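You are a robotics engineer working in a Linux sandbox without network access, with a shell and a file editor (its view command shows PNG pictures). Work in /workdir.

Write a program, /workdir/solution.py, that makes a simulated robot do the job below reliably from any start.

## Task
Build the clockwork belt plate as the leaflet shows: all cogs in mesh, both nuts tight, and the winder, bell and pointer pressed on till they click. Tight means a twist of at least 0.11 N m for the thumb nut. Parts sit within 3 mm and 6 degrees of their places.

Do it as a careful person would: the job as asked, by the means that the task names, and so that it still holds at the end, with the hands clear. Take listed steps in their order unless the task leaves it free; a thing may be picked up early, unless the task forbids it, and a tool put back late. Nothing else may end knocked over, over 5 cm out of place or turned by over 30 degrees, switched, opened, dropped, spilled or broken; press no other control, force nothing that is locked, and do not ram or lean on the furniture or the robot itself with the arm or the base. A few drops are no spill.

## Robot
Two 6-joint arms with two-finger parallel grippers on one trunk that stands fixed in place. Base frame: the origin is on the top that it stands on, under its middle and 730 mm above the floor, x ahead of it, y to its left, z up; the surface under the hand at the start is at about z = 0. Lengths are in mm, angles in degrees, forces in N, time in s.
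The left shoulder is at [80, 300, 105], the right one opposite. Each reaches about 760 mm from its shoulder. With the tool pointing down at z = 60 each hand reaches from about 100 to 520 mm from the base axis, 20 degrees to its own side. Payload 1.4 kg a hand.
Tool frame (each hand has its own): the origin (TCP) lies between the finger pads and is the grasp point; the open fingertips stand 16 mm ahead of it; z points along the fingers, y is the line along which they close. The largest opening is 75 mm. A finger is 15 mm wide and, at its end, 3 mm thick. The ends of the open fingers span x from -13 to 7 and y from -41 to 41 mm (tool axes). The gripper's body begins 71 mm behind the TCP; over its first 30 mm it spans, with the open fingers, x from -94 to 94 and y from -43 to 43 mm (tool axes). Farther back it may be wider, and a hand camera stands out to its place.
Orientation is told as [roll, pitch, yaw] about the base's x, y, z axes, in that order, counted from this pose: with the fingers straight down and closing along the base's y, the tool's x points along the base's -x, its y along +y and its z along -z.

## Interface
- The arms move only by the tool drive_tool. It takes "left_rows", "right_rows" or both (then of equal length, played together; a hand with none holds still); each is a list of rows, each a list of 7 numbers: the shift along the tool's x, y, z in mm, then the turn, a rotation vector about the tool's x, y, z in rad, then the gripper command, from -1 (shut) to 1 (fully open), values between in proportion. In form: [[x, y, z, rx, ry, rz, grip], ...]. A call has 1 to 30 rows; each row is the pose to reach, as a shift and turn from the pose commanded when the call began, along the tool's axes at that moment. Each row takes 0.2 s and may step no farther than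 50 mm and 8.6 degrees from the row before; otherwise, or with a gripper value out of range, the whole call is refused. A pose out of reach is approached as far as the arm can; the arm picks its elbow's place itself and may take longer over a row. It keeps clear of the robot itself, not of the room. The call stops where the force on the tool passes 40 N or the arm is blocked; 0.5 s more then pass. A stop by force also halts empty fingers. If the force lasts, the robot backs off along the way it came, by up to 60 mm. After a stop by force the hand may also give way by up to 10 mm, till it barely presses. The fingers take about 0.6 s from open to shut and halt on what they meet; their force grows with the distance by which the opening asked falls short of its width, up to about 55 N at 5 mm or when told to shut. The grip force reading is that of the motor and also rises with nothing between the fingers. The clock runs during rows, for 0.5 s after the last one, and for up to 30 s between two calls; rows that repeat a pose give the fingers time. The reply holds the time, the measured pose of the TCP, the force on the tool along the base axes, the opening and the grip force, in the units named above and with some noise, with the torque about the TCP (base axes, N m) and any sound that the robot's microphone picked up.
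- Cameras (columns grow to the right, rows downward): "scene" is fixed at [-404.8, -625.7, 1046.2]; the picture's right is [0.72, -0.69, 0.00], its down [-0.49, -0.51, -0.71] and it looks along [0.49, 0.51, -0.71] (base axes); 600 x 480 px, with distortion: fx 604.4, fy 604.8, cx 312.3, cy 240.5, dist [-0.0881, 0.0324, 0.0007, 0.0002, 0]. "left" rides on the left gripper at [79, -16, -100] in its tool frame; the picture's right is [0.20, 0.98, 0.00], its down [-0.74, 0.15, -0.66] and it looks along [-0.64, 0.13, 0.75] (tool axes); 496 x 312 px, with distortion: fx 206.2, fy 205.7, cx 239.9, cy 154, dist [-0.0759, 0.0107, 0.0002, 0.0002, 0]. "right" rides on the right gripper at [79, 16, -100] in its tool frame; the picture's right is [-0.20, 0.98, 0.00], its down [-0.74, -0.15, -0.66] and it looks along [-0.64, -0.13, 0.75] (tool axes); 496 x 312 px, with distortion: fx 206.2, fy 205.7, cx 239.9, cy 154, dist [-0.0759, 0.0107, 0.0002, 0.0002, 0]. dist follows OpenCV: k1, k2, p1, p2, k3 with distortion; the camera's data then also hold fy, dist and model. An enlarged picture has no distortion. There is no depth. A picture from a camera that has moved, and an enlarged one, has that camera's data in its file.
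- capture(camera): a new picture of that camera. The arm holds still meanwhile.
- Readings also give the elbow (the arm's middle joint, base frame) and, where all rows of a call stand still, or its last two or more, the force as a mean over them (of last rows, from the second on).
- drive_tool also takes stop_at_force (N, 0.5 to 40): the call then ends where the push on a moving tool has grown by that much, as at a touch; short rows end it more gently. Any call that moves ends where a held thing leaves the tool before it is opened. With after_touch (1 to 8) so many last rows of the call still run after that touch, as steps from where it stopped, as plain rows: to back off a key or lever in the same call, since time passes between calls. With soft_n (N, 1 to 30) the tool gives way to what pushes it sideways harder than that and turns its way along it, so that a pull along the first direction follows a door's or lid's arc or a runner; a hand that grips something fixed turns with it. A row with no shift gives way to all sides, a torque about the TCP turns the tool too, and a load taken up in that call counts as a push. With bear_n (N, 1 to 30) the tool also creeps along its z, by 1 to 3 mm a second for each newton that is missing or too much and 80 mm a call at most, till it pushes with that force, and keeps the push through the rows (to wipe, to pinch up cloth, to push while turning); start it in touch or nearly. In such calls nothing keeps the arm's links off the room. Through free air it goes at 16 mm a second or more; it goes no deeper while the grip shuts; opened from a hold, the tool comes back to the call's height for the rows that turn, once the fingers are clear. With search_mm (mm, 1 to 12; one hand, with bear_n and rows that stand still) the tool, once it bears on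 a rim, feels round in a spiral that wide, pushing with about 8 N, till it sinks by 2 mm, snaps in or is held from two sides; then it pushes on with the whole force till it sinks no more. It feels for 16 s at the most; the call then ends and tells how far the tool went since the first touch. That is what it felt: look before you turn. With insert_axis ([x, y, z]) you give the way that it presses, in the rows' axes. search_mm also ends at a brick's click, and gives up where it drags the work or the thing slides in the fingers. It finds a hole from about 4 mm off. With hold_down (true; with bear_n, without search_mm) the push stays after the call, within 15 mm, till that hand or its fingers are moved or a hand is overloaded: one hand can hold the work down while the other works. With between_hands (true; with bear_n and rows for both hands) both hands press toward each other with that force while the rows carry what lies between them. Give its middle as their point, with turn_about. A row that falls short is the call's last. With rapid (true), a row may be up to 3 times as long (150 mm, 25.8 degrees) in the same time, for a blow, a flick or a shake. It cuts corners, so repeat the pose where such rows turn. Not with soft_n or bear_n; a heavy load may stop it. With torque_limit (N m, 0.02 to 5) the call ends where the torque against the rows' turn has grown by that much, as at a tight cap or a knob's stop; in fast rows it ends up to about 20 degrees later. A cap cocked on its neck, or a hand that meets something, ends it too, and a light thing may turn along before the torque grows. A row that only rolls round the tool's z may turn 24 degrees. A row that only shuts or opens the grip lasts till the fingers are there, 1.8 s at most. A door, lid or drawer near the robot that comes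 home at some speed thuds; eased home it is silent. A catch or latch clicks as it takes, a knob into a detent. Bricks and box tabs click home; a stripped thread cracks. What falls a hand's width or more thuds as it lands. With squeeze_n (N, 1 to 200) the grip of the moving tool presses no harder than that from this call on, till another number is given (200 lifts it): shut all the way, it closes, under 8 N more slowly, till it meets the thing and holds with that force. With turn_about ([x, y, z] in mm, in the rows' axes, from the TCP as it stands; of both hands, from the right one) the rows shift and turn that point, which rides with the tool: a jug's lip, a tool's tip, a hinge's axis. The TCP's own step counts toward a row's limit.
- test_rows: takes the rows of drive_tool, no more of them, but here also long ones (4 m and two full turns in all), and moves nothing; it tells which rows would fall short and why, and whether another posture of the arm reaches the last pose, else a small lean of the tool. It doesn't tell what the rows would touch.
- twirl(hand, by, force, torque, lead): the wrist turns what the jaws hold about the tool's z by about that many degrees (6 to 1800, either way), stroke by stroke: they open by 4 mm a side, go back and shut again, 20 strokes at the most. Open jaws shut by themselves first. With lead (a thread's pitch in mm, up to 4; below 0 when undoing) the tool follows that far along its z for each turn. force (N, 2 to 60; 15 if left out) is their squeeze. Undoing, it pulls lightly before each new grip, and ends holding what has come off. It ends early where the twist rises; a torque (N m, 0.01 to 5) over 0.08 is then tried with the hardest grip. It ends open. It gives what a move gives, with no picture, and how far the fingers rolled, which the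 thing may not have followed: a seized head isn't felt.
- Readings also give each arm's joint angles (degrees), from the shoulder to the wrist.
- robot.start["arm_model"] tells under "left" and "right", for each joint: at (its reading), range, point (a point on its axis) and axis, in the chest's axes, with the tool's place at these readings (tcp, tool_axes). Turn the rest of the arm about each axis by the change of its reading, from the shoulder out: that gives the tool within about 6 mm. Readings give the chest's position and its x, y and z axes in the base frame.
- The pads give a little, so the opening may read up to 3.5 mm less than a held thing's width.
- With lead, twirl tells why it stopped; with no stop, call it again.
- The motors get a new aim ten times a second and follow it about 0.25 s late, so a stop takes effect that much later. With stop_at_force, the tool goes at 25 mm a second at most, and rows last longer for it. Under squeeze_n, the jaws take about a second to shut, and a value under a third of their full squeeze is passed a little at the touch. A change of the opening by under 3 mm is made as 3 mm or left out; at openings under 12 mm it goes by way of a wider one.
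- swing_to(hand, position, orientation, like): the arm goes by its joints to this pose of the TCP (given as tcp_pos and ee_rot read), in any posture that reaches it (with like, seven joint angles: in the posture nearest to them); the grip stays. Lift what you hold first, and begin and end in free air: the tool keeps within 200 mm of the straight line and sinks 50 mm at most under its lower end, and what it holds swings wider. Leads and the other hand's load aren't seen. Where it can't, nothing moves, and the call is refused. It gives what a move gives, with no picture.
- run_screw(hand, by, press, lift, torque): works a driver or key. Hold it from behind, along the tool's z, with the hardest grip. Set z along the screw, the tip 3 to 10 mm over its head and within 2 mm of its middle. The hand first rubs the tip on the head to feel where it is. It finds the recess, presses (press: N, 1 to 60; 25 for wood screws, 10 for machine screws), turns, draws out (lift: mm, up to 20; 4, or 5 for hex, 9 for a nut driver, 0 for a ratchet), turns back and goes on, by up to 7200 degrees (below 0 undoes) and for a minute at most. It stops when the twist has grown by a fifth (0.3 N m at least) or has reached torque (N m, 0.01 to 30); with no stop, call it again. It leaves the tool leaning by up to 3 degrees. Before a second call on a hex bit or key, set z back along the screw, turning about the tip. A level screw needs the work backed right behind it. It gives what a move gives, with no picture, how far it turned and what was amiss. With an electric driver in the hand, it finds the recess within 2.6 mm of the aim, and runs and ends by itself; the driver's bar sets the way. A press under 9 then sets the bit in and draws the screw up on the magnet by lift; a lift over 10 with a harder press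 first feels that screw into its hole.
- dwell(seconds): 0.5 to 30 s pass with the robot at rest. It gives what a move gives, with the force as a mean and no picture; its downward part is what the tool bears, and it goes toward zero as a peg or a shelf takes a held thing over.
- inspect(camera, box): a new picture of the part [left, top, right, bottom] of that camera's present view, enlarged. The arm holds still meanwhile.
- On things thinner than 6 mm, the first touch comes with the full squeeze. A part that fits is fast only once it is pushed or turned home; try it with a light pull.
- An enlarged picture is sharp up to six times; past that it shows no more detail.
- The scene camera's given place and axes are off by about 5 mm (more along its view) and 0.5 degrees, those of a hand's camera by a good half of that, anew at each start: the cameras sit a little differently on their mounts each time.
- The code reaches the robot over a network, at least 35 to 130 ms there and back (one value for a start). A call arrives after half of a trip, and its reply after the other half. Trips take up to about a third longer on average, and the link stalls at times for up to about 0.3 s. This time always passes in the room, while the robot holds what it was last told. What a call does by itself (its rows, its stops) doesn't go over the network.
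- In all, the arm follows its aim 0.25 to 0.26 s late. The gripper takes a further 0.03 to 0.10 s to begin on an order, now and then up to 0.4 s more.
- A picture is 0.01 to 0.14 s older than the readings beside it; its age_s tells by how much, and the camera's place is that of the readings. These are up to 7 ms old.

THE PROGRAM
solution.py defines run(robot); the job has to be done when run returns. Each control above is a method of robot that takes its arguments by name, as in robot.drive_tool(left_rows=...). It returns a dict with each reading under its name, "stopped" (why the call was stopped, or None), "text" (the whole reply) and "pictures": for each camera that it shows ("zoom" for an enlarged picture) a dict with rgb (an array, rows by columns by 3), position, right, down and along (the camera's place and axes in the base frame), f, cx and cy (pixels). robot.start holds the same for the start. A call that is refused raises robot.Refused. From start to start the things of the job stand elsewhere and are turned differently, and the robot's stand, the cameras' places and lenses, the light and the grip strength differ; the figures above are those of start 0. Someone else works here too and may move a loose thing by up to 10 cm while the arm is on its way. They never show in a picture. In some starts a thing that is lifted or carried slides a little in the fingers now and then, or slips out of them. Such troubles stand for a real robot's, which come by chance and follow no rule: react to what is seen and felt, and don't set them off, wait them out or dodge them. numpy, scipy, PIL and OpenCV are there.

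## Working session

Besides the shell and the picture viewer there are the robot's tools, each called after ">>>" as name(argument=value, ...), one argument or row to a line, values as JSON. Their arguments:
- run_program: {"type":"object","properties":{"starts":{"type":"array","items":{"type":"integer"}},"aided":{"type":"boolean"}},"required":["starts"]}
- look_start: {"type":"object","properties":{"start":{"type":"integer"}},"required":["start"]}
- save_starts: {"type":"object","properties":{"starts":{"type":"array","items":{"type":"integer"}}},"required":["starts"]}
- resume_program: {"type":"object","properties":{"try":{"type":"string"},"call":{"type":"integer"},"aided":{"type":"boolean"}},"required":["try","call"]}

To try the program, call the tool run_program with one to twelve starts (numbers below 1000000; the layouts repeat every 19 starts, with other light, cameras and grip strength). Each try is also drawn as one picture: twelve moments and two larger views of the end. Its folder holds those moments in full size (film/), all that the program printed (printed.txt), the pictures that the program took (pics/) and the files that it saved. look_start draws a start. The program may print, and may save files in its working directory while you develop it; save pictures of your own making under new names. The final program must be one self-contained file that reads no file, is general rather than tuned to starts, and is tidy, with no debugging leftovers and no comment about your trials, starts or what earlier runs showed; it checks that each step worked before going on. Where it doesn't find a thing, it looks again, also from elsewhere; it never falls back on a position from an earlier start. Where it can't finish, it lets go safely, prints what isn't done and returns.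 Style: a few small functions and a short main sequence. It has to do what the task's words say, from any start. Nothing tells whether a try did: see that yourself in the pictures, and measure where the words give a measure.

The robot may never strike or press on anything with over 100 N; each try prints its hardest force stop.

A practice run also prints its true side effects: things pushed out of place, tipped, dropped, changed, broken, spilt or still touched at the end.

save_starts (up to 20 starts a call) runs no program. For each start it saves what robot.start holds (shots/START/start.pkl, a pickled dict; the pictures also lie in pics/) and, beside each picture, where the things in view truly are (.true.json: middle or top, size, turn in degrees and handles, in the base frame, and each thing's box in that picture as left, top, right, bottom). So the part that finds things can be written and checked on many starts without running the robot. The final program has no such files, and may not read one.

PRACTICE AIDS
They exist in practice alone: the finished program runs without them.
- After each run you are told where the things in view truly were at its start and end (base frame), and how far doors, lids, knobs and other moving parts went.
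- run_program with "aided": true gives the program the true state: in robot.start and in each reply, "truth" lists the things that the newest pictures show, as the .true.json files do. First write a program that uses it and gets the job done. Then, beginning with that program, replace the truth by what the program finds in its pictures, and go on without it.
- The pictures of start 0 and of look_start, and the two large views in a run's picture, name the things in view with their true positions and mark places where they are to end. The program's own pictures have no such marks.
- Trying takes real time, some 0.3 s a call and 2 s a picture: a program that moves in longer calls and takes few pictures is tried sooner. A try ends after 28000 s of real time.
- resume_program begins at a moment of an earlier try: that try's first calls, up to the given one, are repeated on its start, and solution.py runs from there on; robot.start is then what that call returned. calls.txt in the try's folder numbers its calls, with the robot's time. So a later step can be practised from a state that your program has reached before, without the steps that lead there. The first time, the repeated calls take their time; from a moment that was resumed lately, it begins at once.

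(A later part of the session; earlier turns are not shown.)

```bash
cd /workdir && ls && wc -l src/*.py dev/*.py && grep -h DROP runs/030_*/log.txt | head -100
```

```text
build.py
dev
lg.sh
pics
res.sh
runs
shots
solution.py
src
src_old1
src_old2
src_old3
src_old4
start0
tools_m.py
view
   146 src/a_geom.py
    83 src/b_view.py
   152 src/c_shape.py
   157 src/d_kit.py
   199 src/e_arm.py
   156 src/f_find.py
   178 src/g_bench.py
   152 src/h_plan.py
   174 src/i_skill.py
   221 src/j_fit.py
    49 src/k_main.py
    15 dev/_r.py
    17 dev/c1.py
    58 dev/c2.py
    36 dev/c3.py
    25 dev/calarm.py
    20 dev/calarm2.py
    35 dev/calplate.py
    25 dev/calplate2.py
    39 dev/dims.py
    17 dev/dims2.py
    45 dev/e1.py
    20 dev/e2.py
    27 dev/e3.py
    40 dev/e4.py
     6 dev/ed.py
    14 dev/fing.py
    25 dev/fing2.py
    11 dev/fr.py
    48 dev/kin.py
    66 dev/lib.py
    82 dev/log.py
    15 dev/m1.py
    18 dev/misc.py
    28 dev/mk_first.py
    30 dev/p1.py
   344 dev/p2.py
     6 dev/r.py
     6 dev/selfc.py
    21 dev/selfc2.py
    11 dev/st.py
    13 dev/t14.py
    12 dev/t2.py
    12 dev/t8.py
    18 dev/t_find.py
    25 dev/t_first.py
    19 dev/t_park.py
    21 dev/t_plan.py
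    10 dev/t_q.py
    16 dev/t_search.py
    10 dev/undef.py
    87 dev/vis0.py
    19 dev/x1.py
    34 dev/x2.py
    10 dev/x3.py
    54 dev/x4.py
    58 dev/x5.py
    32 dev/x6.py
    20 dev/x7.py
    44 dev/x8.py
  3331 total
DROP large gold cog 0.11 [  99.53 -258.75  131.67] -> [(array([  99.55, -321.46,   18.  ]), 0)]
DROP gold double cog 0.36 [ 36.46 100.57 117.15] -> [(array([ 29.55, 145.54,  22.  ]), 0)]
DROP black pillar 0.25 [  39.24 -113.75  121.05] -> [(array([  27.55, -207.46,   16.  ]), 90)]
DROP cream collar 0.12 [162.06   8.86 113.04] -> [(array([183.55,  -5.46,  14.  ]), 0)]
DROP small silver cog 0.17 [  50.49 -201.25  125.24] -> [(array([  71.55, -241.46,   22.  ]), 15)]
DROP middle silver cog 0.61 [-53.68  20.   134.46] -> [(array([-126.45,   31.54,   13.  ]), 14)]
DROP bridge bar 0.14 [119.79   4.44 118.78] -> [(array([136.36,   3.59,  22.  ]), 0)]
DROP black pillar 0.18 [ 17.71 284.88 115.66] -> [(array([ 12.36, 325.59,  23.  ]), 0)]
DROP copper double cog 0.38 [  -1.24 -126.45  128.93] -> [(array([ -44.64, -193.41,   22.  ]), 0)]
DROP large gold cog 0.87 [-30.14  26.17 119.31] -> [(array([-66.64, -32.41,  25.  ]), 13)]
DROP cream collar 0.28 [139.75  25.75 120.55] -> [(array([191.36,  45.59,  14.  ]), 0)]
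DROP single copper cog 0.65 [ -5.83 102.94 134.3 ] -> [(array([-17.64, 179.59,  26.  ]), 18)]
DROP butterfly winder 0.41 [ 143.46 -150.98  111.94] -> [(array([ 163.36, -185.41,   14.  ]), 102)]
DROP small silver cog 0.36 [  70.92 -183.78  115.37] -> [(array([  95.28, -239.08,   18.  ]), 0)]
DROP thumb nut 0.06 [-112.6  -181.63  111.96] -> [(array([-128.72, -256.08,   10.  ]), 48)]
DROP bridge bar 0.20 [112.25   4.01 113.51] -> [(array([126.28,   7.92,  22.  ]), 0)]
DROP middle silver cog 0.64 [ 18.22  85.55 125.19] -> [(array([ -3.72, 142.92,  17.  ]), 0)]
DROP red pointer 0.35 [  62.23 -119.82  119.03] -> [(array([  64.28, -152.08,   13.  ]), 148)]
DROP black pillar 0.15 [145.35 247.8  119.53] -> [(array([168.28, 295.92,  16.  ]), 90)]
DROP middle silver cog 0.27 [-10.12 142.43 114.9 ] -> [(array([-40.13, 185.42,  17.  ]), 0)]
DROP butterfly winder 0.91 [-10.71  36.52 113.49] -> [(array([ 21.87, -14.58,  25.  ]), 95)]
DROP red pointer 0.12 [ 147.92 -249.26  122.34] -> [(array([ 166.87, -292.58,   16.  ]), 0)]
DROP cream collar 0.62 [105.34  86.49 117.45] -> [(array([155.87, 132.42,  14.  ]), 0)]
DROP large gold cog 0.05 [  69.71 -197.65  115.84] -> [(array([  94.87, -217.58,   18.  ]), 0)]
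DROP bridge bar 0.45 [ 85.1   4.9 118.1] -> [(array([139.87,  -4.58,  22.  ]), 0)]
DROP thumb nut 0.33 [ 54.1  161.33 112.49] -> [(array([ 81.87, 207.42,  20.  ]), 90)]
DROP small silver cog 0.86 [ -22.27 -114.97  121.64] -> [(array([ -18.05, -126.43,   18.  ]), 0)]
DROP gold double cog 0.16 [ 27.19 136.4  113.81] -> [(array([ 20.95, 172.57,  22.  ]), 0)]
DROP cream collar 0.11 [197.09 205.71 116.43] -> [(array([200.95, 255.57,  14.  ]), 0)]
DROP large gold cog 0.87 [ -5.94  33.16 126.09] -> [(array([  4.95, -31.43,  48.  ]), 45)]
DROP thumb nut 0.94 [ 33.78  65.95 119.49] -> [(array([73.95,  4.57, 16.  ]), 0)]
DROP red pointer 0.19 [  72.86 -273.25  115.81] -> [(array([  70.95, -304.43,   16.  ]), 0)]
DROP gold double cog 0.51 [ 37.34  73.52 121.9 ] -> [(array([ 18.59, 150.31,  22.  ]), 0)]
DROP silver bell 0.54 [ 63.2   77.95 117.43] -> [(array([ 95.59, 135.31,  18.  ]), 0)]
DROP cream collar 0.83 [ 35.4   17.61 115.34] -> [(array([89.59, 55.31, 14.  ]), 0)]
DROP black pillar 0.79 [ 66.05  34.29 121.35] -> [(array([107.59, -41.69,  23.  ]), 0)]
DROP middle silver cog 0.16 [-156.62   99.11  114.78] -> [(array([-206.41,   88.31,    8.  ]), 0)]
DROP large gold cog 0.88 [ 12.16  19.24 117.76] -> [(array([ 68.34, -33.59,  24.  ]), 11)]
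DROP bridge bar 0.19 [114.35   3.95 114.55] -> [(array([130.34,   5.41,  22.  ]), 0)]
DROP thumb nut 0.38 [  4.87 -74.48 114.5 ] -> [(array([ -14.66, -130.59,   16.  ]), 0)]
DROP red pointer 0.11 [  65.73 -252.77  113.47] -> [(array([  78.34, -266.59,   16.  ]), 0)]
DROP silver bell 0.18 [ 67.76 256.58 116.18] -> [(array([ 58.34, 325.41,  18.  ]), 0)]
DROP single copper cog 0.10 [-70.23 242.45 120.24] -> [(array([-74.66, 262.41,  18.  ]), 0)]
DROP silver bell 0.52 [  9.37 170.99 131.78] -> [(array([ -8.79, 238.17,  18.  ]), 0)]
DROP red pointer 0.26 [125.26 -46.71 111.22] -> [(array([185.21, -37.83,  13.  ]), 148)]
DROP thumb nut 0.78 [ 80.48 -35.1  115.92] -> [(array([108.21, -57.83,  16.  ]), 180)]
DROP cream collar 0.84 [ 43.72 -17.65 115.08] -> [(array([ 97.21, -73.83,  14.  ]), 0)]
DROP copper double cog 0.59 [  8.71 -58.4  125.04] -> [(array([ -19.79, -128.83,   22.  ]), 0)]
DROP small silver cog 0.42 [  30.74 -155.99  117.2 ] -> [(array([  58.21, -216.83,   18.  ]), 0)]
DROP small silver cog 0.53 [  47.58 -182.    115.96] -> [(array([  75.08, -261.23,   24.  ]), 22)]
DROP bridge bar 0.06 [128.     4.59 113.08] -> [(array([133.08,  -5.23,  22.  ]), 0)]
DROP cream collar 0.36 [127.15 -81.08 118.37] -> [(array([ 176.08, -144.23,   14.  ]), 0)]
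DROP large gold cog 0.31 [  45.87 -268.74  115.36] -> [(array([  29.08, -312.23,   18.  ]), 0)]
DROP middle silver cog 0.12 [-80.16 164.74 121.26] -> [(array([-82.92, 169.77,  17.  ]), 0)]
DROP silver bell 0.26 [110.82 139.2  115.21] -> [(array([123.08, 212.77,  18.  ]), 0)]
DROP small silver cog 0.59 [  62.92 -145.76  116.8 ] -> [(array([ 114.89, -210.32,   18.  ]), 0)]
DROP black pillar 0.11 [152.54   3.92 119.82] -> [(array([184.89, -18.32,  23.  ]), 0)]
DROP cream collar 0.48 [116.53  85.05 114.28] -> [(array([164.89, 139.68,  14.  ]), 0)]
DROP gold double cog 0.58 [ 37.84  60.96 122.74] -> [(array([ 48.89, 120.68,  22.  ]), 0)]
DROP middle silver cog 0.89 [ -1.52   2.45 121.46] -> [(array([-70.11,  -7.32,  19.  ]), 4)]
DROP bridge bar 0.47 [ 80.52   3.7  117.98] -> [(array([142.89,  -8.32,  22.  ]), 0)]
DROP silver bell 0.14 [-44.09 249.56 123.69] -> [(array([-54.11, 268.68,  18.  ]), 0)]
DROP small silver cog 0.11 [-121.27 -191.86  111.09] -> [(array([-128.57, -225.19,   14.  ]), 20)]
DROP black pillar 0.60 [ 81.35 143.58 122.47] -> [(array([124.43, 220.81,  23.  ]), 0)]
DROP cream collar 0.16 [-38.29 287.29 121.01] -> [(array([-64.57, 324.81,  14.  ]), 0)]
DROP large gold cog 0.30 [  62.46 -222.98  125.79] -> [(array([  55.43, -273.19,   18.  ]), 0)]
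DROP red pointer 0.97 [-17.99 -82.48 114.69] -> [(array([  54.43, -158.19,   14.  ]), 88)]
DROP black pillar 0.28 [ -21.49 -102.62  118.18] -> [(array([ -55.69, -165.56,   16.  ]), 90)]
DROP bridge bar 0.72 [ 53.98   8.65 118.77] -> [(array([125.31,   6.44,  22.  ]), 0)]
DROP cream collar 0.32 [132.98 -41.87 125.16] -> [(array([172.31, -62.56,  14.  ]), 0)]
DROP red pointer 0.82 [ 15.19 -93.23 132.37] -> [(array([  90.31, -103.56,   13.  ]), 148)]
DROP middle silver cog 0.15 [-106.11  176.13  117.27] -> [(array([-129.69,  199.44,   14.  ]), 18)]
DROP copper double cog 0.71 [-34.55 -51.71 121.53] -> [(array([-96.69, -98.56,  22.  ]), 0)]
DROP silver bell 0.18 [147.44  12.53 121.75] -> [(array([154.31,  27.44,  18.  ]), 0)]
```

```bash
cd /workdir && cat src/a_geom.py src/b_view.py src/c_shape.py src/d_kit.py
```

```text
"""Builds the clockwork belt plate. Lengths are in mm, angles in degrees, poses are 4 x 4."""
import contextlib
import functools
import itertools
import math
import re
import time
from dataclasses import dataclass

import cv2
import numpy as np
from scipy import fft
from scipy.optimize import least_squares
from scipy.spatial.transform import Rotation

# ---------------------------------------------------------------- geometry

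X, Y, Z = np.eye(3)
inv = np.linalg.inv
norm = np.linalg.norm


class Trouble(Exception):
    """A step did not work."""


class Stopped(Trouble):
    """An arm was stopped on its way."""


def shift(x=0.0, y=0.0, z=0.0):
    T = np.eye(4)
    T[:3, 3] = x, y, z
    return T


def turn(axis, angle):
    T = np.eye(4)
    T[:3, :3] = cv2.Rodrigues(math.radians(angle) * np.asarray(axis, float))[0]
    return T


def from_vector(v):
    """The pose for a shift and a rotation vector."""
    return shift(*v[:3]) @ turn(v[3:], 1)


def to_vector(T):
    return np.r_[T[:3, 3], Rotation.from_matrix(T[:3, :3]).as_rotvec(degrees=True)]


def apply(T, points):
    return points @ T[:3, :3].T + T[:3, 3]


def at(T, position):
    """The pose T, moved to another position."""
    return shift(*(position - T[:3, 3])) @ T


def along_sight(eye, T, rise):
    """The pose T, slid along the line of sight till it is that much higher."""
    ray = T[:3, 3] - eye
    return shift(*ray * rise / ray[2]) @ T


def heading(T):
    return math.degrees(math.atan2(T[1, 0], T[0, 0]))


def levelled(T, height=0.0):
    return shift(*T[:2, 3], height) @ turn(Z, heading(T))


def tilt(T):
    return math.degrees(math.acos(np.clip(T[2, 2], -1, 1)))


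def unit(v):
    return v / (norm(v, axis=-1, keepdims=True) + 1e-9)


# ---------------------------------------------------------------- kinematics

SIDE = {"left": 1, "right": -1}
DOWN = turn(Y, 180)
SHOULDER, UPPER_ARM, FOREARM, BEND, WRIST = 20.0, 264.0, 252.24, 13.76, 74.0
FLANGE = shift(44.0, 0, 166.3)
LOWEST = np.array([-148, -88, BEND + 14, -88, 2, -118.0])  # with the elbow short of straight
HIGHEST = np.array([173, 118, 175, 88, 178, 118.0])
HAND_BALLS = np.array([(-23, 0, -21, 49), (-28, 27, -92, 49), (-40, -24, -73, 39), (-39, 21, -175, 50),
                       (66, -15, -100, 22.0)])  # middle, radius
TRUNK_RODS = np.array([(0, 0, 0, 0, 0, 900, 10), (0, 0, 0, 0, 0, 10, 65),
                       (60, 300, 0, 0, 0, 72, 80), (60, -300, 0, 0, 0, 250, 125.0)])  # start, run, radius


def arm_base(hand):
    return np.array([60, 300 * SIDE[hand], 105.0])


def forward(hand, q):
    """The tool's pose for six joint angles."""
    s = SIDE[hand]
    a, b = math.radians(q[1]), math.radians(q[1] + q[2] - BEND)
    wrist = shift(SHOULDER + UPPER_ARM * math.sin(a) + FOREARM * math.sin(b), 0,
                  UPPER_ARM * math.cos(a) + FOREARM * math.cos(b))
    return (shift(*arm_base(hand)) @ turn(Z, -s * q[0]) @ wrist @ turn(Y, sum(q[1:4]) - 180)
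            @ shift(z=-WRIST) @ turn(X, s * (q[4] - 90)) @ turn(Z, s * q[5]) @ DOWN @ FLANGE)


def inverse(hand, T):
    """The joint angles for a tool pose; beyond the arm's length the elbow comes out straight."""
    s = SIDE[hand]
    w = T[:3, 3] - T[:3, :3] @ FLANGE[:3, 3] - arm_base(hand)
    yaw = math.degrees(math.atan2(w[1], w[0]))
    R = turn(Z, -yaw) @ T @ DOWN
    pitch, side, roll = math.atan2(R[0, 2], R[2, 2]), -math.asin(R[1, 2]), math.atan2(R[1, 0], R[1, 1])
    r, h = math.hypot(w[0], w[1]) - SHOULDER + WRIST * math.sin(pitch), w[2] + WRIST * math.cos(pitch)
    c = min(1, max(-1, (r * r + h * h - UPPER_ARM ** 2 - FOREARM ** 2) / (2 * UPPER_ARM * FOREARM)))
    lift = math.atan2(r, h) - math.atan2(FOREARM * math.sqrt(1 - c * c), UPPER_ARM + FOREARM * c)
    q2, q3 = math.degrees(lift), math.degrees(math.acos(c)) + BEND
    return np.array([-s * yaw, q2, q3, math.degrees(pitch) + 180 - q2 - q3,
                     90 + s * math.degrees(side), s * math.degrees(roll)])


def body_gap(q):
    """How far the left hand and forearm, or the right ones alike, stay from the rest of the robot."""
    centres = apply(forward("left", q), HAND_BALLS[:, :3])[:, None]
    shoulder = shift(*arm_base("left")) @ turn(Z, -q[0]) @ shift(SHOULDER) @ turn(Y, q[1])
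    rods = np.vstack([TRUNK_RODS, np.r_[shoulder[:3, 3], UPPER_ARM * shoulder[:3, 2], 45]])
    offsets, along = centres - rods[:, :3], rods[:, 3:6]
    share = ((offsets * along).sum(axis=2) / (along ** 2).sum(axis=1)).clip(0, 1)
    forearm = apply(shoulder @ shift(z=UPPER_ARM) @ turn(Y, q[2] - BEND), np.outer([0.25, 0.5, 0.75, 1], FOREARM * Z))
    return min((norm(offsets - share[..., None] * along, axis=2) - rods[:, 6] - HAND_BALLS[:, 3:]).min(),
               norm(forearm[:, :2], axis=1).min() - 85)


def slack(q):
    """How far the joints are from their limits and the arm from the robot's body."""
    return min((q - LOWEST).min(), (HIGHEST - q).min(), 4.5 + body_gap(q) / 6)


def tool_reading(reply, hand):
    T = shift(*reply[hand + "_tcp_pos"])
    T[:3, :3] = Rotation.from_euler("xyz", reply[hand + "_ee_rot"], degrees=True).as_matrix()
    return T @ DOWN
# ---------------------------------------------------------------- pictures

class View:
    """A picture without distortion, with its camera's pose, focal length and centre."""

    def __init__(self, rgb, pose, focal, centre):
        self.rgb, self.pose, self.focal, self.centre = rgb, pose, focal, centre
        self.smooth = cv2.GaussianBlur(np.sqrt(rgb.astype(np.float32) + 8), (0, 0), 0.8)
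        self.covered = (rgb.max(axis=2) == 0).astype(np.uint8)
        self.screens = []  # each tells which points, given in the camera's frame, it hides

    @property
    def eye(self):
        return self.pose[:3, 3]

    def pixels(self, points):
        local = apply(inv(self.pose), points)
        return local[..., :2] / np.maximum(local[..., 2:], 1) * self.focal + self.centre

    def shows(self, pixels):
        return sample(1 - self.covered, pixels.reshape(-1, 1, 2)).ravel() > 0

    def grain(self, point):
        """The width of a pixel at that point."""
        return apply(inv(self.pose), point)[2] / self.focal

    def edges(self, pixels, normals, reach):
        """For each pixel: how far along its normal the best edge lies, and how strong it is."""
        steps = np.arange(-reach - 1, reach + 1.01, 0.5)
        lines = pixels[:, None] + steps[:, None] * normals[:, None]
        along = (normals[:, ::-1] * [1, -1])[:, None]
        colour = sum(sample(self.smooth, lines + k * along) for k in (-1, 0, 1)) / 3
        slope, steps = norm(colour[:, 2:] - colour[:, :-2], axis=2), steps[2:-2]
        before, here, after = slope[:, :-2], slope[:, 1:-1], slope[:, 2:]
        peaks = here * (here >= after) * (here > before)
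        best = np.arange(len(pixels)), (peaks * np.exp(-(steps / reach) ** 2)).argmax(axis=1)
        vertex = (before - after)[best] / ((before + after - 2 * here)[best] - 1e-9)
        return steps[best[1]] + np.clip(vertex / 4, -0.5, 0.5), peaks[best]


def sample(image, pixels):
    return cv2.remap(image, pixels.astype(np.float32), None, cv2.INTER_LINEAR)


def camera_pose(picture):
    T = shift(*picture["position"])
    T[:3, :3] = Rotation.from_matrix(np.column_stack([picture[k] for k in ("right", "down", "along")])).as_matrix()
    return T


def photograph(robot, camera, pose, points, zoom):
    """One view of all the points, put together from enlarged pictures."""
    lens = robot.start["pictures"][camera]
    size = np.array(lens["rgb"].shape[1::-1])
    local = apply(inv(pose), points)
    rays = local[:, :2] / np.maximum(local[:, 2:], 1)
    r2 = (rays ** 2).sum(axis=1, keepdims=True)
    spots = rays * (1 + lens["dist"][0] * r2 + lens["dist"][1] * r2 ** 2) * lens["f"] + [lens["cx"], lens["cy"]]
    hull = cv2.convexHull(np.clip(spots, 0, size).astype(np.float32))
    low, span = hull.min(axis=(0, 1)), np.ptp(hull, axis=(0, 1))
    count = np.maximum(np.ceil(span * zoom / size - 0.25), 1).astype(int)
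    tile = size * np.clip(((span / count + 4) / size).max(), 1 / 6, 1)
    tiles = []
    for index in np.ndindex(*count):
        corner = np.clip(low + (np.array(index) + 0.5) * span / count - tile / 2, 0, size - tile)
        frame = (corner + tile * [[0, 0], [1, 0], [1, 1], [0, 1]]).astype(np.float32)
        if not tiles or cv2.intersectConvexConvex(hull, frame)[0] > 0:
            box = [int(round(v)) for v in (*corner, *(corner + tile))]
            tiles.append(robot.inspect(camera=camera, box=box)["pictures"]["zoom"])
    return View(*stitch(tiles, pose))


def stitch(tiles, pose):
    focal = max(t["f"] for t in tiles)
    spans = np.array([[(np.array(corner) - [t["cx"], t["cy"]]) * focal / t["f"]
                       for corner in ((0, 0), t["rgb"].shape[1::-1])] for t in tiles])
    centre = -spans[:, 0].min(axis=0)
    width, height = np.round(spans[:, 1].max(axis=0) + centre).astype(int)
    rgb = np.zeros((height, width, 3), np.uint8)
    for t, span in zip(tiles, spans):
        warp = np.column_stack([np.eye(2) * focal / t["f"], span[0] + centre])
        cv2.warpAffine(np.maximum(t["rgb"], 1), warp, (width, height), rgb, borderMode=cv2.BORDER_TRANSPARENT)
    return rgb, pose, focal, centre
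# ---------------------------------------------------------------- shapes

class Shape:
    """A thing's sharp edges and its round bodies, which have outlines and hide what is behind them."""

    def __init__(self, edges=(), bodies=()):
        self.edges = np.vstack([np.zeros((0, 6)), *edges])  # rows of point and direction
        self.bodies = list(bodies)  # (frame at the foot, lower radius, upper radius, height, smooth)

    def __add__(self, other):
        return Shape([self.edges, other.edges], self.bodies + other.bodies)

    def placed(self, T):
        return Shape([move_edges(T, self.edges)], [(T @ frame, *rest) for frame, *rest in self.bodies])

    def seen_from(self, eye):
        edges = [self.edges]
        for frame, r0, r1, height, smooth in self.bodies:
            x, y, z = apply(inv(frame), eye)
            sine = (r0 + (r1 - r0) * z / height) / (math.hypot(x, y) + 1e-9)
            if smooth and height > 2 and abs(sine) < 1:
                for a in math.atan2(y, x) + np.array([1, -1]) * math.acos(sine):
                    ends = [(r * math.cos(a), r * math.sin(a), h) for r, h in ((r0, 0), (r1, height))]
                    edges.append(move_edges(frame, path(ends)))
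        edges = np.vstack(edges)
        return edges[~self.hides(edges[:, :3], eye)]

    def hides(self, points, eye):
        hidden = np.zeros(len(points), bool)
        for frame, r0, r1, height, _ in self.bodies:
            start = apply(inv(frame), points)
            ray = apply(inv(frame), eye) - start
            ends = np.sort(([0.05, height - 0.05] - start[:, 2:]) / ray[:, 2:], axis=1).clip(0, 1)
            nearest = -(start * ray)[:, :2].sum(axis=1) / (ray[:, :2] ** 2).sum(axis=1)
            inside = start + nearest.clip(*ends.T)[:, None] * ray
            radius = r0 + (r1 - r0) * inside[:, 2] / height
            hidden |= (ends[:, 1] > ends[:, 0]) & (norm(inside[:, :2], axis=1) < radius - 0.05)
        return hidden


def move_edges(T, edges):
    return np.hstack([apply(T, edges[:, :3]), edges[:, 3:] @ T[:3, :3].T])


def path(corners, spacing=1.2):
    edges = []
    for a, b in itertools.pairwise(np.array(corners, float)):
        count = max(1, round(norm(b - a) / spacing))
        edges += [np.r_[a + (b - a) * (k + 0.5) / count, unit(b - a)] for k in range(count)]
    return np.array(edges)


def circle(radius, z):
    a = np.linspace(0, 2 * np.pi, 12 + 4 * int(radius), endpoint=False)
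    return np.column_stack([radius * np.cos(a), radius * np.sin(a), z + 0 * a, -np.sin(a), np.cos(a), 0 * a])


def body(r0, z0, r1, z1, smooth=True):
    return shift(z=z0), r0, r1, z1 - z0, smooth


def sleeve(radius, bottom, top, bore=None):
    rims = [circle(radius, bottom), circle(radius, top)] + ([circle(bore, top)] if bore else [])
    return Shape(rims, [body(radius, bottom, radius, top)])


def match_poses(view, plane, reach, shape, poses, grain=0.6):
    """Slides the shape along a plane's x and y, within reach; gives the best (score, pose) for each pose."""
    grain = max(grain, view.grain(plane[:3, 3]))
    eye, drawings = apply(inv(plane), view.eye), []
    for pose in poses:
        edges = move_edges(inv(plane) @ pose, shape.seen_from(apply(inv(pose), view.eye)))
        start, end = ((eye + (points - eye) * eye[2] / (eye[2] - points[:, 2:]))[:, :2] / grain
                      for points in (edges[:, :3], edges[:, :3] + 0.01 * edges[:, 3:]))
        drawings.append((start.round().astype(int), (unit(end - start) @ [1, 1j]) ** 2))
    steps = int(reach / grain)
    half = min(400, steps + max(abs(spots).max() for spots, _ in drawings) + 3)
    size = cv2.getOptimalDFTSize(2 * half)
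    field = fft.fft2(edge_directions(view, plane @ shift(-half * grain, -half * grain), grain, size))
    results = []
    for pose, (spots, directions) in zip(poses, drawings):
        template = np.zeros((size, size), np.complex64)
        np.add.at(template, tuple(spots.T[::-1] % size), directions / len(spots))
        scores = fft.ifft2(field * fft.fft2(template).conj()).real
        scores = scores[half - steps:half + steps + 1, half - steps:half + steps + 1]
        cell = np.array(np.unravel_index(scores.argmax(), scores.shape))[::-1]
        results.append((scores.max(), shift(*plane[:3, :2] @ (cell - steps) * grain) @ pose))
    return results


def facing(view, point):
    """The plane through a point that is square to the line of sight."""
    up = unit(view.eye - point)
    side = unit(np.cross(view.pose[:3, 1], up))
    plane = shift(*point)
    plane[:3, :3] = np.column_stack([side, np.cross(up, side), up])
    return plane


def edge_directions(view, plane, grain, size):
    """The view, laid flat on a plane, as complex numbers that hold twice the angle of its edges."""
    cells = np.dstack([*np.mgrid[:2 * size, :2 * size][::-1] - 0.5, np.zeros((2 * size, 2 * size))])
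    pixels = view.pixels(apply(plane, cells * grain / 2))
    image = cv2.resize(sample(view.smooth, pixels), (size, size), interpolation=cv2.INTER_AREA)
    shown = cv2.erode(sample(1 - view.covered, pixels[::2, ::2]), np.ones((5, 5)))
    slope = (cv2.Sobel(image, -1, 0, 1) - 1j * cv2.Sobel(image, -1, 1, 0)) / 8
    field = shown * (slope ** 2).sum(axis=2) / ((abs(slope) ** 2).sum(axis=2) + 0.25 ** 2)
    return cv2.GaussianBlur(np.dstack([field.real, field.imag]), (0, 0), 1.0) @ np.array([1, 1j], np.complex64)


def projected(view, shape, pose):
    """The edge points of a shape that the view shows, their pixels and the edges' normals there."""
    edges = move_edges(pose, shape.seen_from(apply(inv(pose), view.eye)))
    pixels = view.pixels(edges[:, :3])
    normals = unit(view.pixels(edges[:, :3] + 0.01 * edges[:, 3:]) - pixels)[:, ::-1] * [1, -1]
    shown = view.shows(pixels + 3 * normals) & view.shows(pixels - 3 * normals)
    for hides in view.screens:
        shown &= ~hides(apply(inv(view.pose), edges[:, :3]))
    return edges[shown, :3], pixels[shown], normals[shown]


def agreement(view, shape, pose):
    """For each edge point that is shown: 1 if the view has such an edge there, about 0 if not."""
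    _, pixels, normals = projected(view, shape, pose)
    if len(pixels) < 12:
        return np.zeros(1)
    steps = np.stack([normals, normals[:, ::-1] * [1, -1]], axis=1)
    slopes = sample(view.smooth, pixels[:, None] + steps) - sample(view.smooth, pixels[:, None] - steps)
    across, along = (slopes ** 2).sum(axis=2).T
    return (across - along) / (across + along + 0.5 ** 2)


def refine(view, shape, guess, doubt, reaches=(1.6, 1.0, 0.6, 0.5)):
    """Fits a pose to the view's edges; doubt is that of the guess, in shift and turn along the world's axes."""
    change, pose = np.zeros(6), guess
    for reach in reaches:
        points, pixels, normals = projected(view, shape, pose)
        if len(points) < 12:
            break
        grain = view.grain(points.mean(axis=0))
        window = max(1.5, reach / grain)
        offsets, strengths = view.edges(pixels, normals, round(window))
        across = np.column_stack([((view.pixels(points + 0.01 * axis) - pixels) * normals).sum(axis=1) / 0.01
                                  for axis in (X, Y, Z)])
        slopes = np.hstack([across, np.radians(np.cross(points - pose[:3, 3], across))])
        wanted, prior = offsets + slopes @ change, np.diag(1 / np.square(doubt))
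        trust = np.minimum(strengths / 0.5, 1) ** 2 * (grain / (0.06 + grain / 5)) ** 2 * min(1, 30 / len(points))
        for _ in range(4):
            weights = trust / (1 + ((wanted - slopes @ change) / (0.5 * window)) ** 2) ** 2
            change = np.linalg.solve(slopes.T * weights @ slopes + prior, slopes.T * weights @ wanted)
        pose = at(turn(change[3:], 1) @ guess, guess[:3, 3] + change[:3])
    return pose
# ---------------------------------------------------------------- the kit

# Places on the plate are told from its middle, with x away from the robot and z from the table.
BOARD_TOP, BAR_STAND, PLATE_TOP, WASHER_TOP, BAR_TOP = 9.0, 19.0, 19.5, 19.8, 52.5
BOARD_MIDDLE, BOARD_HALF = np.array([52.0, 0.5]), np.array([165.0, 430.0])
FIXTURES = [(75, -247, 5, 19)] + [(137 + x, y, 6, 19) for x in (-13, 13) for y in (-56, 56)]  # x, y, radius, top
PINS = {"left post": (31, 86.5, 63.0), "right post": (31, -65.5, 63.0),
        "back left": (31, 49.5, 52.9), "back middle": (31, 4, 52.9), "back right": (31, -29, 52.9),
        "front left": (-14.26, 54.21, 48.0), "front middle": (-13.82, -36.95, 48.0),
        "front right": (-18.05, -77.21, 48.0)}
BAR_MIDDLE = 10.5
CAPS = "winder", "bell", "pointer"


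@dataclass
class Hold:
    """Where the fingers may take a part."""
    width: float
    height: float  # over its foot: of the fingertips if it stands, of the pads' middle if it lies
    yaws: tuple = tuple(range(0, 360, 15))


@dataclass(eq=False)
class Part:
    name: str
    kind: str
    shape: Shape
    radius: float
    height: float
    hold: Hold
    pin: str
    seat: float  # height of its foot once it is fitted
    period: float = 0  # the turn after which it looks alike; 0 if it is round
    yaw_step: float = 360
    lying_holds: tuple = ()
    pose: np.ndarray = None  # while it is loose and its place is known
    yaw: float = None  # on the plate, once it is on its pin
    fast: bool = False  # it has clicked or come tight
    fitted: bool = False
    setbacks: int = 0

    @property
    def on_pin(self):
        return self.yaw is not None

    @property
    def needs_force(self):
        return self.kind in (*CAPS, "nut") and not self.fast

    def solids(self):
        """Its bodies, those of a cog with their teeth."""
        teeth = 5.2 * (self.kind == "cog")
        return [(frame, r0 + teeth * (not smooth), r1 + teeth * (not smooth), height, smooth)
                for frame, r0, r1, height, smooth in self.shape.bodies]

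    def hull(self):
        """Points on which it may rest."""
        rims = [apply(frame, circle(radius, z)[::2, :3]) for frame, r0, r1, height, _ in self.solids
                for radius, z in ((r0, 0), (r1, height))]
        return np.vstack([self.shape.edges[::3, :3], *rims])

    def home(self, yaw):
        """Its pose on the plate."""
        x, y, _ = PINS[self.pin]
        return shift(x, BAR_MIDDLE if self.kind == "bar" else y, self.seat) @ turn(Z, yaw)

    @property
    def drop(self):
        """How far it goes down its pin."""
        return PINS[self.pin][2] - self.seat


def plate_shape():
    shape = Shape()
    for name, (x, y, top) in PINS.items():
        pin = Shape([circle(1.82, top), circle(2.98, top - 1.37)], [body(2.98, WASHER_TOP, 2.98, top - 1.37)])
        if "post" not in name:
            pin += Shape([circle(8.04, WASHER_TOP)])
        shape += pin.placed(shift(x, y))
    for x, y in (-43.0, 92.48), (-46.96, 0.39), (-44.99, -91.58), (43.05, -93.52):
        shape += Shape([circle(2.02, 19.7)]).placed(shift(x, y))
    return shape


def wheel(teeth, top):
    pitch = 1.25 * teeth
    root = pitch - 3.05
    flank = np.array([(root + 0.3, 1.38 + 0.017 * teeth, top), (pitch - 0.3, 1.2 + 0.017 * teeth, top),
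                      (pitch + 2.15, 0.5, top)])
    gap = move_edges(turn(Z, 180 / teeth), path([(root, -1.2, top), (root, 1.2, top)]))
    tooth = np.vstack([path(flank, 1.6), path(flank * [1, -1, 1], 1.6), path([flank[2], flank[2] * [1, -1, 1]]), gap])
    return Shape([move_edges(turn(Z, 360 * k / teeth), tooth) for k in range(teeth)],
                 [body(root, top - 6, root, top, smooth=False)])


def cog(name, wheels, height, pin, seat=WASHER_TOP):
    """A cog from its wheels, each as (teeth, top), the largest first."""
    teeth, deck = wheels[0][0], max(top for _, top in wheels)
    shape = sleeve(8, deck, height - 0.15, 3.12)
    for count, top in wheels:  # the teeth of a wheel under the largest one don't show
        shape += wheel(count, top) if top >= wheels[0][1] else Shape([], wheel(count, top).bodies)
    return Part(name, "cog", shape, 1.25 * teeth + 2.2, height, Hold(16, deck + 1.5), pin, seat, 360 / teeth, 90 / teeth)


def spacer(name, kind, height, grip_height, pin, seat):
    shape = Shape([circle(7, 0.4), circle(7, height - 0.4), circle(3.15, height - 1)], [body(7, 0.4, 7, height - 1)])
    return Part(name, kind, shape, 7, height, Hold(14, grip_height), pin, seat)


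def bridge_bar():
    shape = Shape([path([(9, 88, 5), (9, -88, 5), (-9, -88, 5), (-9, 88, 5), (9, 88, 5)], 2.5)])
    for x, y, _ in PINS.values():
        if x > 0:
            shape += Shape([circle(3.6, 5)]).placed(shift(y=y - BAR_MIDDLE))
    for y in range(-80, 81, 10):
        shape += Shape([], [body(8.9, 0, 8.9, 5, smooth=False)]).placed(shift(y=y))
    return Part("bridge bar", "bar", shape, 88, 5, Hold(18, -2.5, (90, 270)), "left post", BAR_TOP - 5, 360, 1.5)


def thumb_nut(pin):
    shape = sleeve(11.7, 3.7, 13, 3.25) + Shape([], [body(7, 0, 7, 3.7, smooth=False)])
    return Part("thumb nut", "nut", shape, 12, 13, Hold(23.5, 3.5), pin, BAR_TOP)


def pointer():
    tail = [path([(7, 2.55 * s, 2.3), (19.5, 0.3 * s, 2.3)]) for s in (1, -1)]
    shape = sleeve(7, 0, 10.2) + Shape([circle(5.1, 13), *tail], [body(7, 10.2, 5.1, 13)])
    hold = Hold(14, 3.5, (0, 15, 30, 150, 165, 180, 195, 210, 330, 345))  # the tail shows between the fingers
    return Part("red pointer", "pointer", shape, 21, 13, hold, "front right", 38.0, 360, 12)


def bell():
    shape = Shape([circle(16.9, 0), circle(14, 14)], [body(16.9, 0, 16.9, 9), body(16.9, 9, 14, 14, smooth=False)])
    return Part("silver bell", "bell", shape, 17, 18, Hold(34, 1.5), "front middle", 38.0)


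def winder():
    wing = sleeve(9.7, -2, 2, 4.42) + Shape([circle(4.42, -2)])
    shape = sum((wing.placed(shift(0, y, 22.8) @ turn(Y, 90)) for y in (-10.05, 10.05)), sleeve(6, 0, 10.9))
    return Part("butterfly winder", "winder", shape, 33, 33, Hold(39.5, 19, (0, 180)), "front left", 38.0, 360, 7,
                (Hold(39.5, 22.8, (0, 180)), Hold(12, 3.5, tuple(range(0, 360, 9)))))


def leaflet():
    """The parts, in the order of the leaflet's steps."""
    return [spacer("cream collar", "collar", 10, 2, "back middle", WASHER_TOP),
            cog("large gold cog", [(24, 6)], 18, "front left"),
            cog("copper double cog", [(20, 16), (12, 6)], 26, "back left"),
            cog("gold double cog", [(16, 6), (10, 16)], 26, "back right"),
            cog("middle silver cog", [(16, 6)], 16, "back middle", WASHER_TOP + 10),
            cog("single copper cog", [(20, 6)], 18, "front middle"),
            cog("small silver cog", [(12, 6)], 18, "front right"),
            spacer("black pillar", "pillar", 28, 19, "left post", PLATE_TOP),
            spacer("black pillar", "pillar", 28, 19, "right post", PLATE_TOP),
            bridge_bar(), thumb_nut("left post"), thumb_nut("right post"), winder(), bell(), pointer()]
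```

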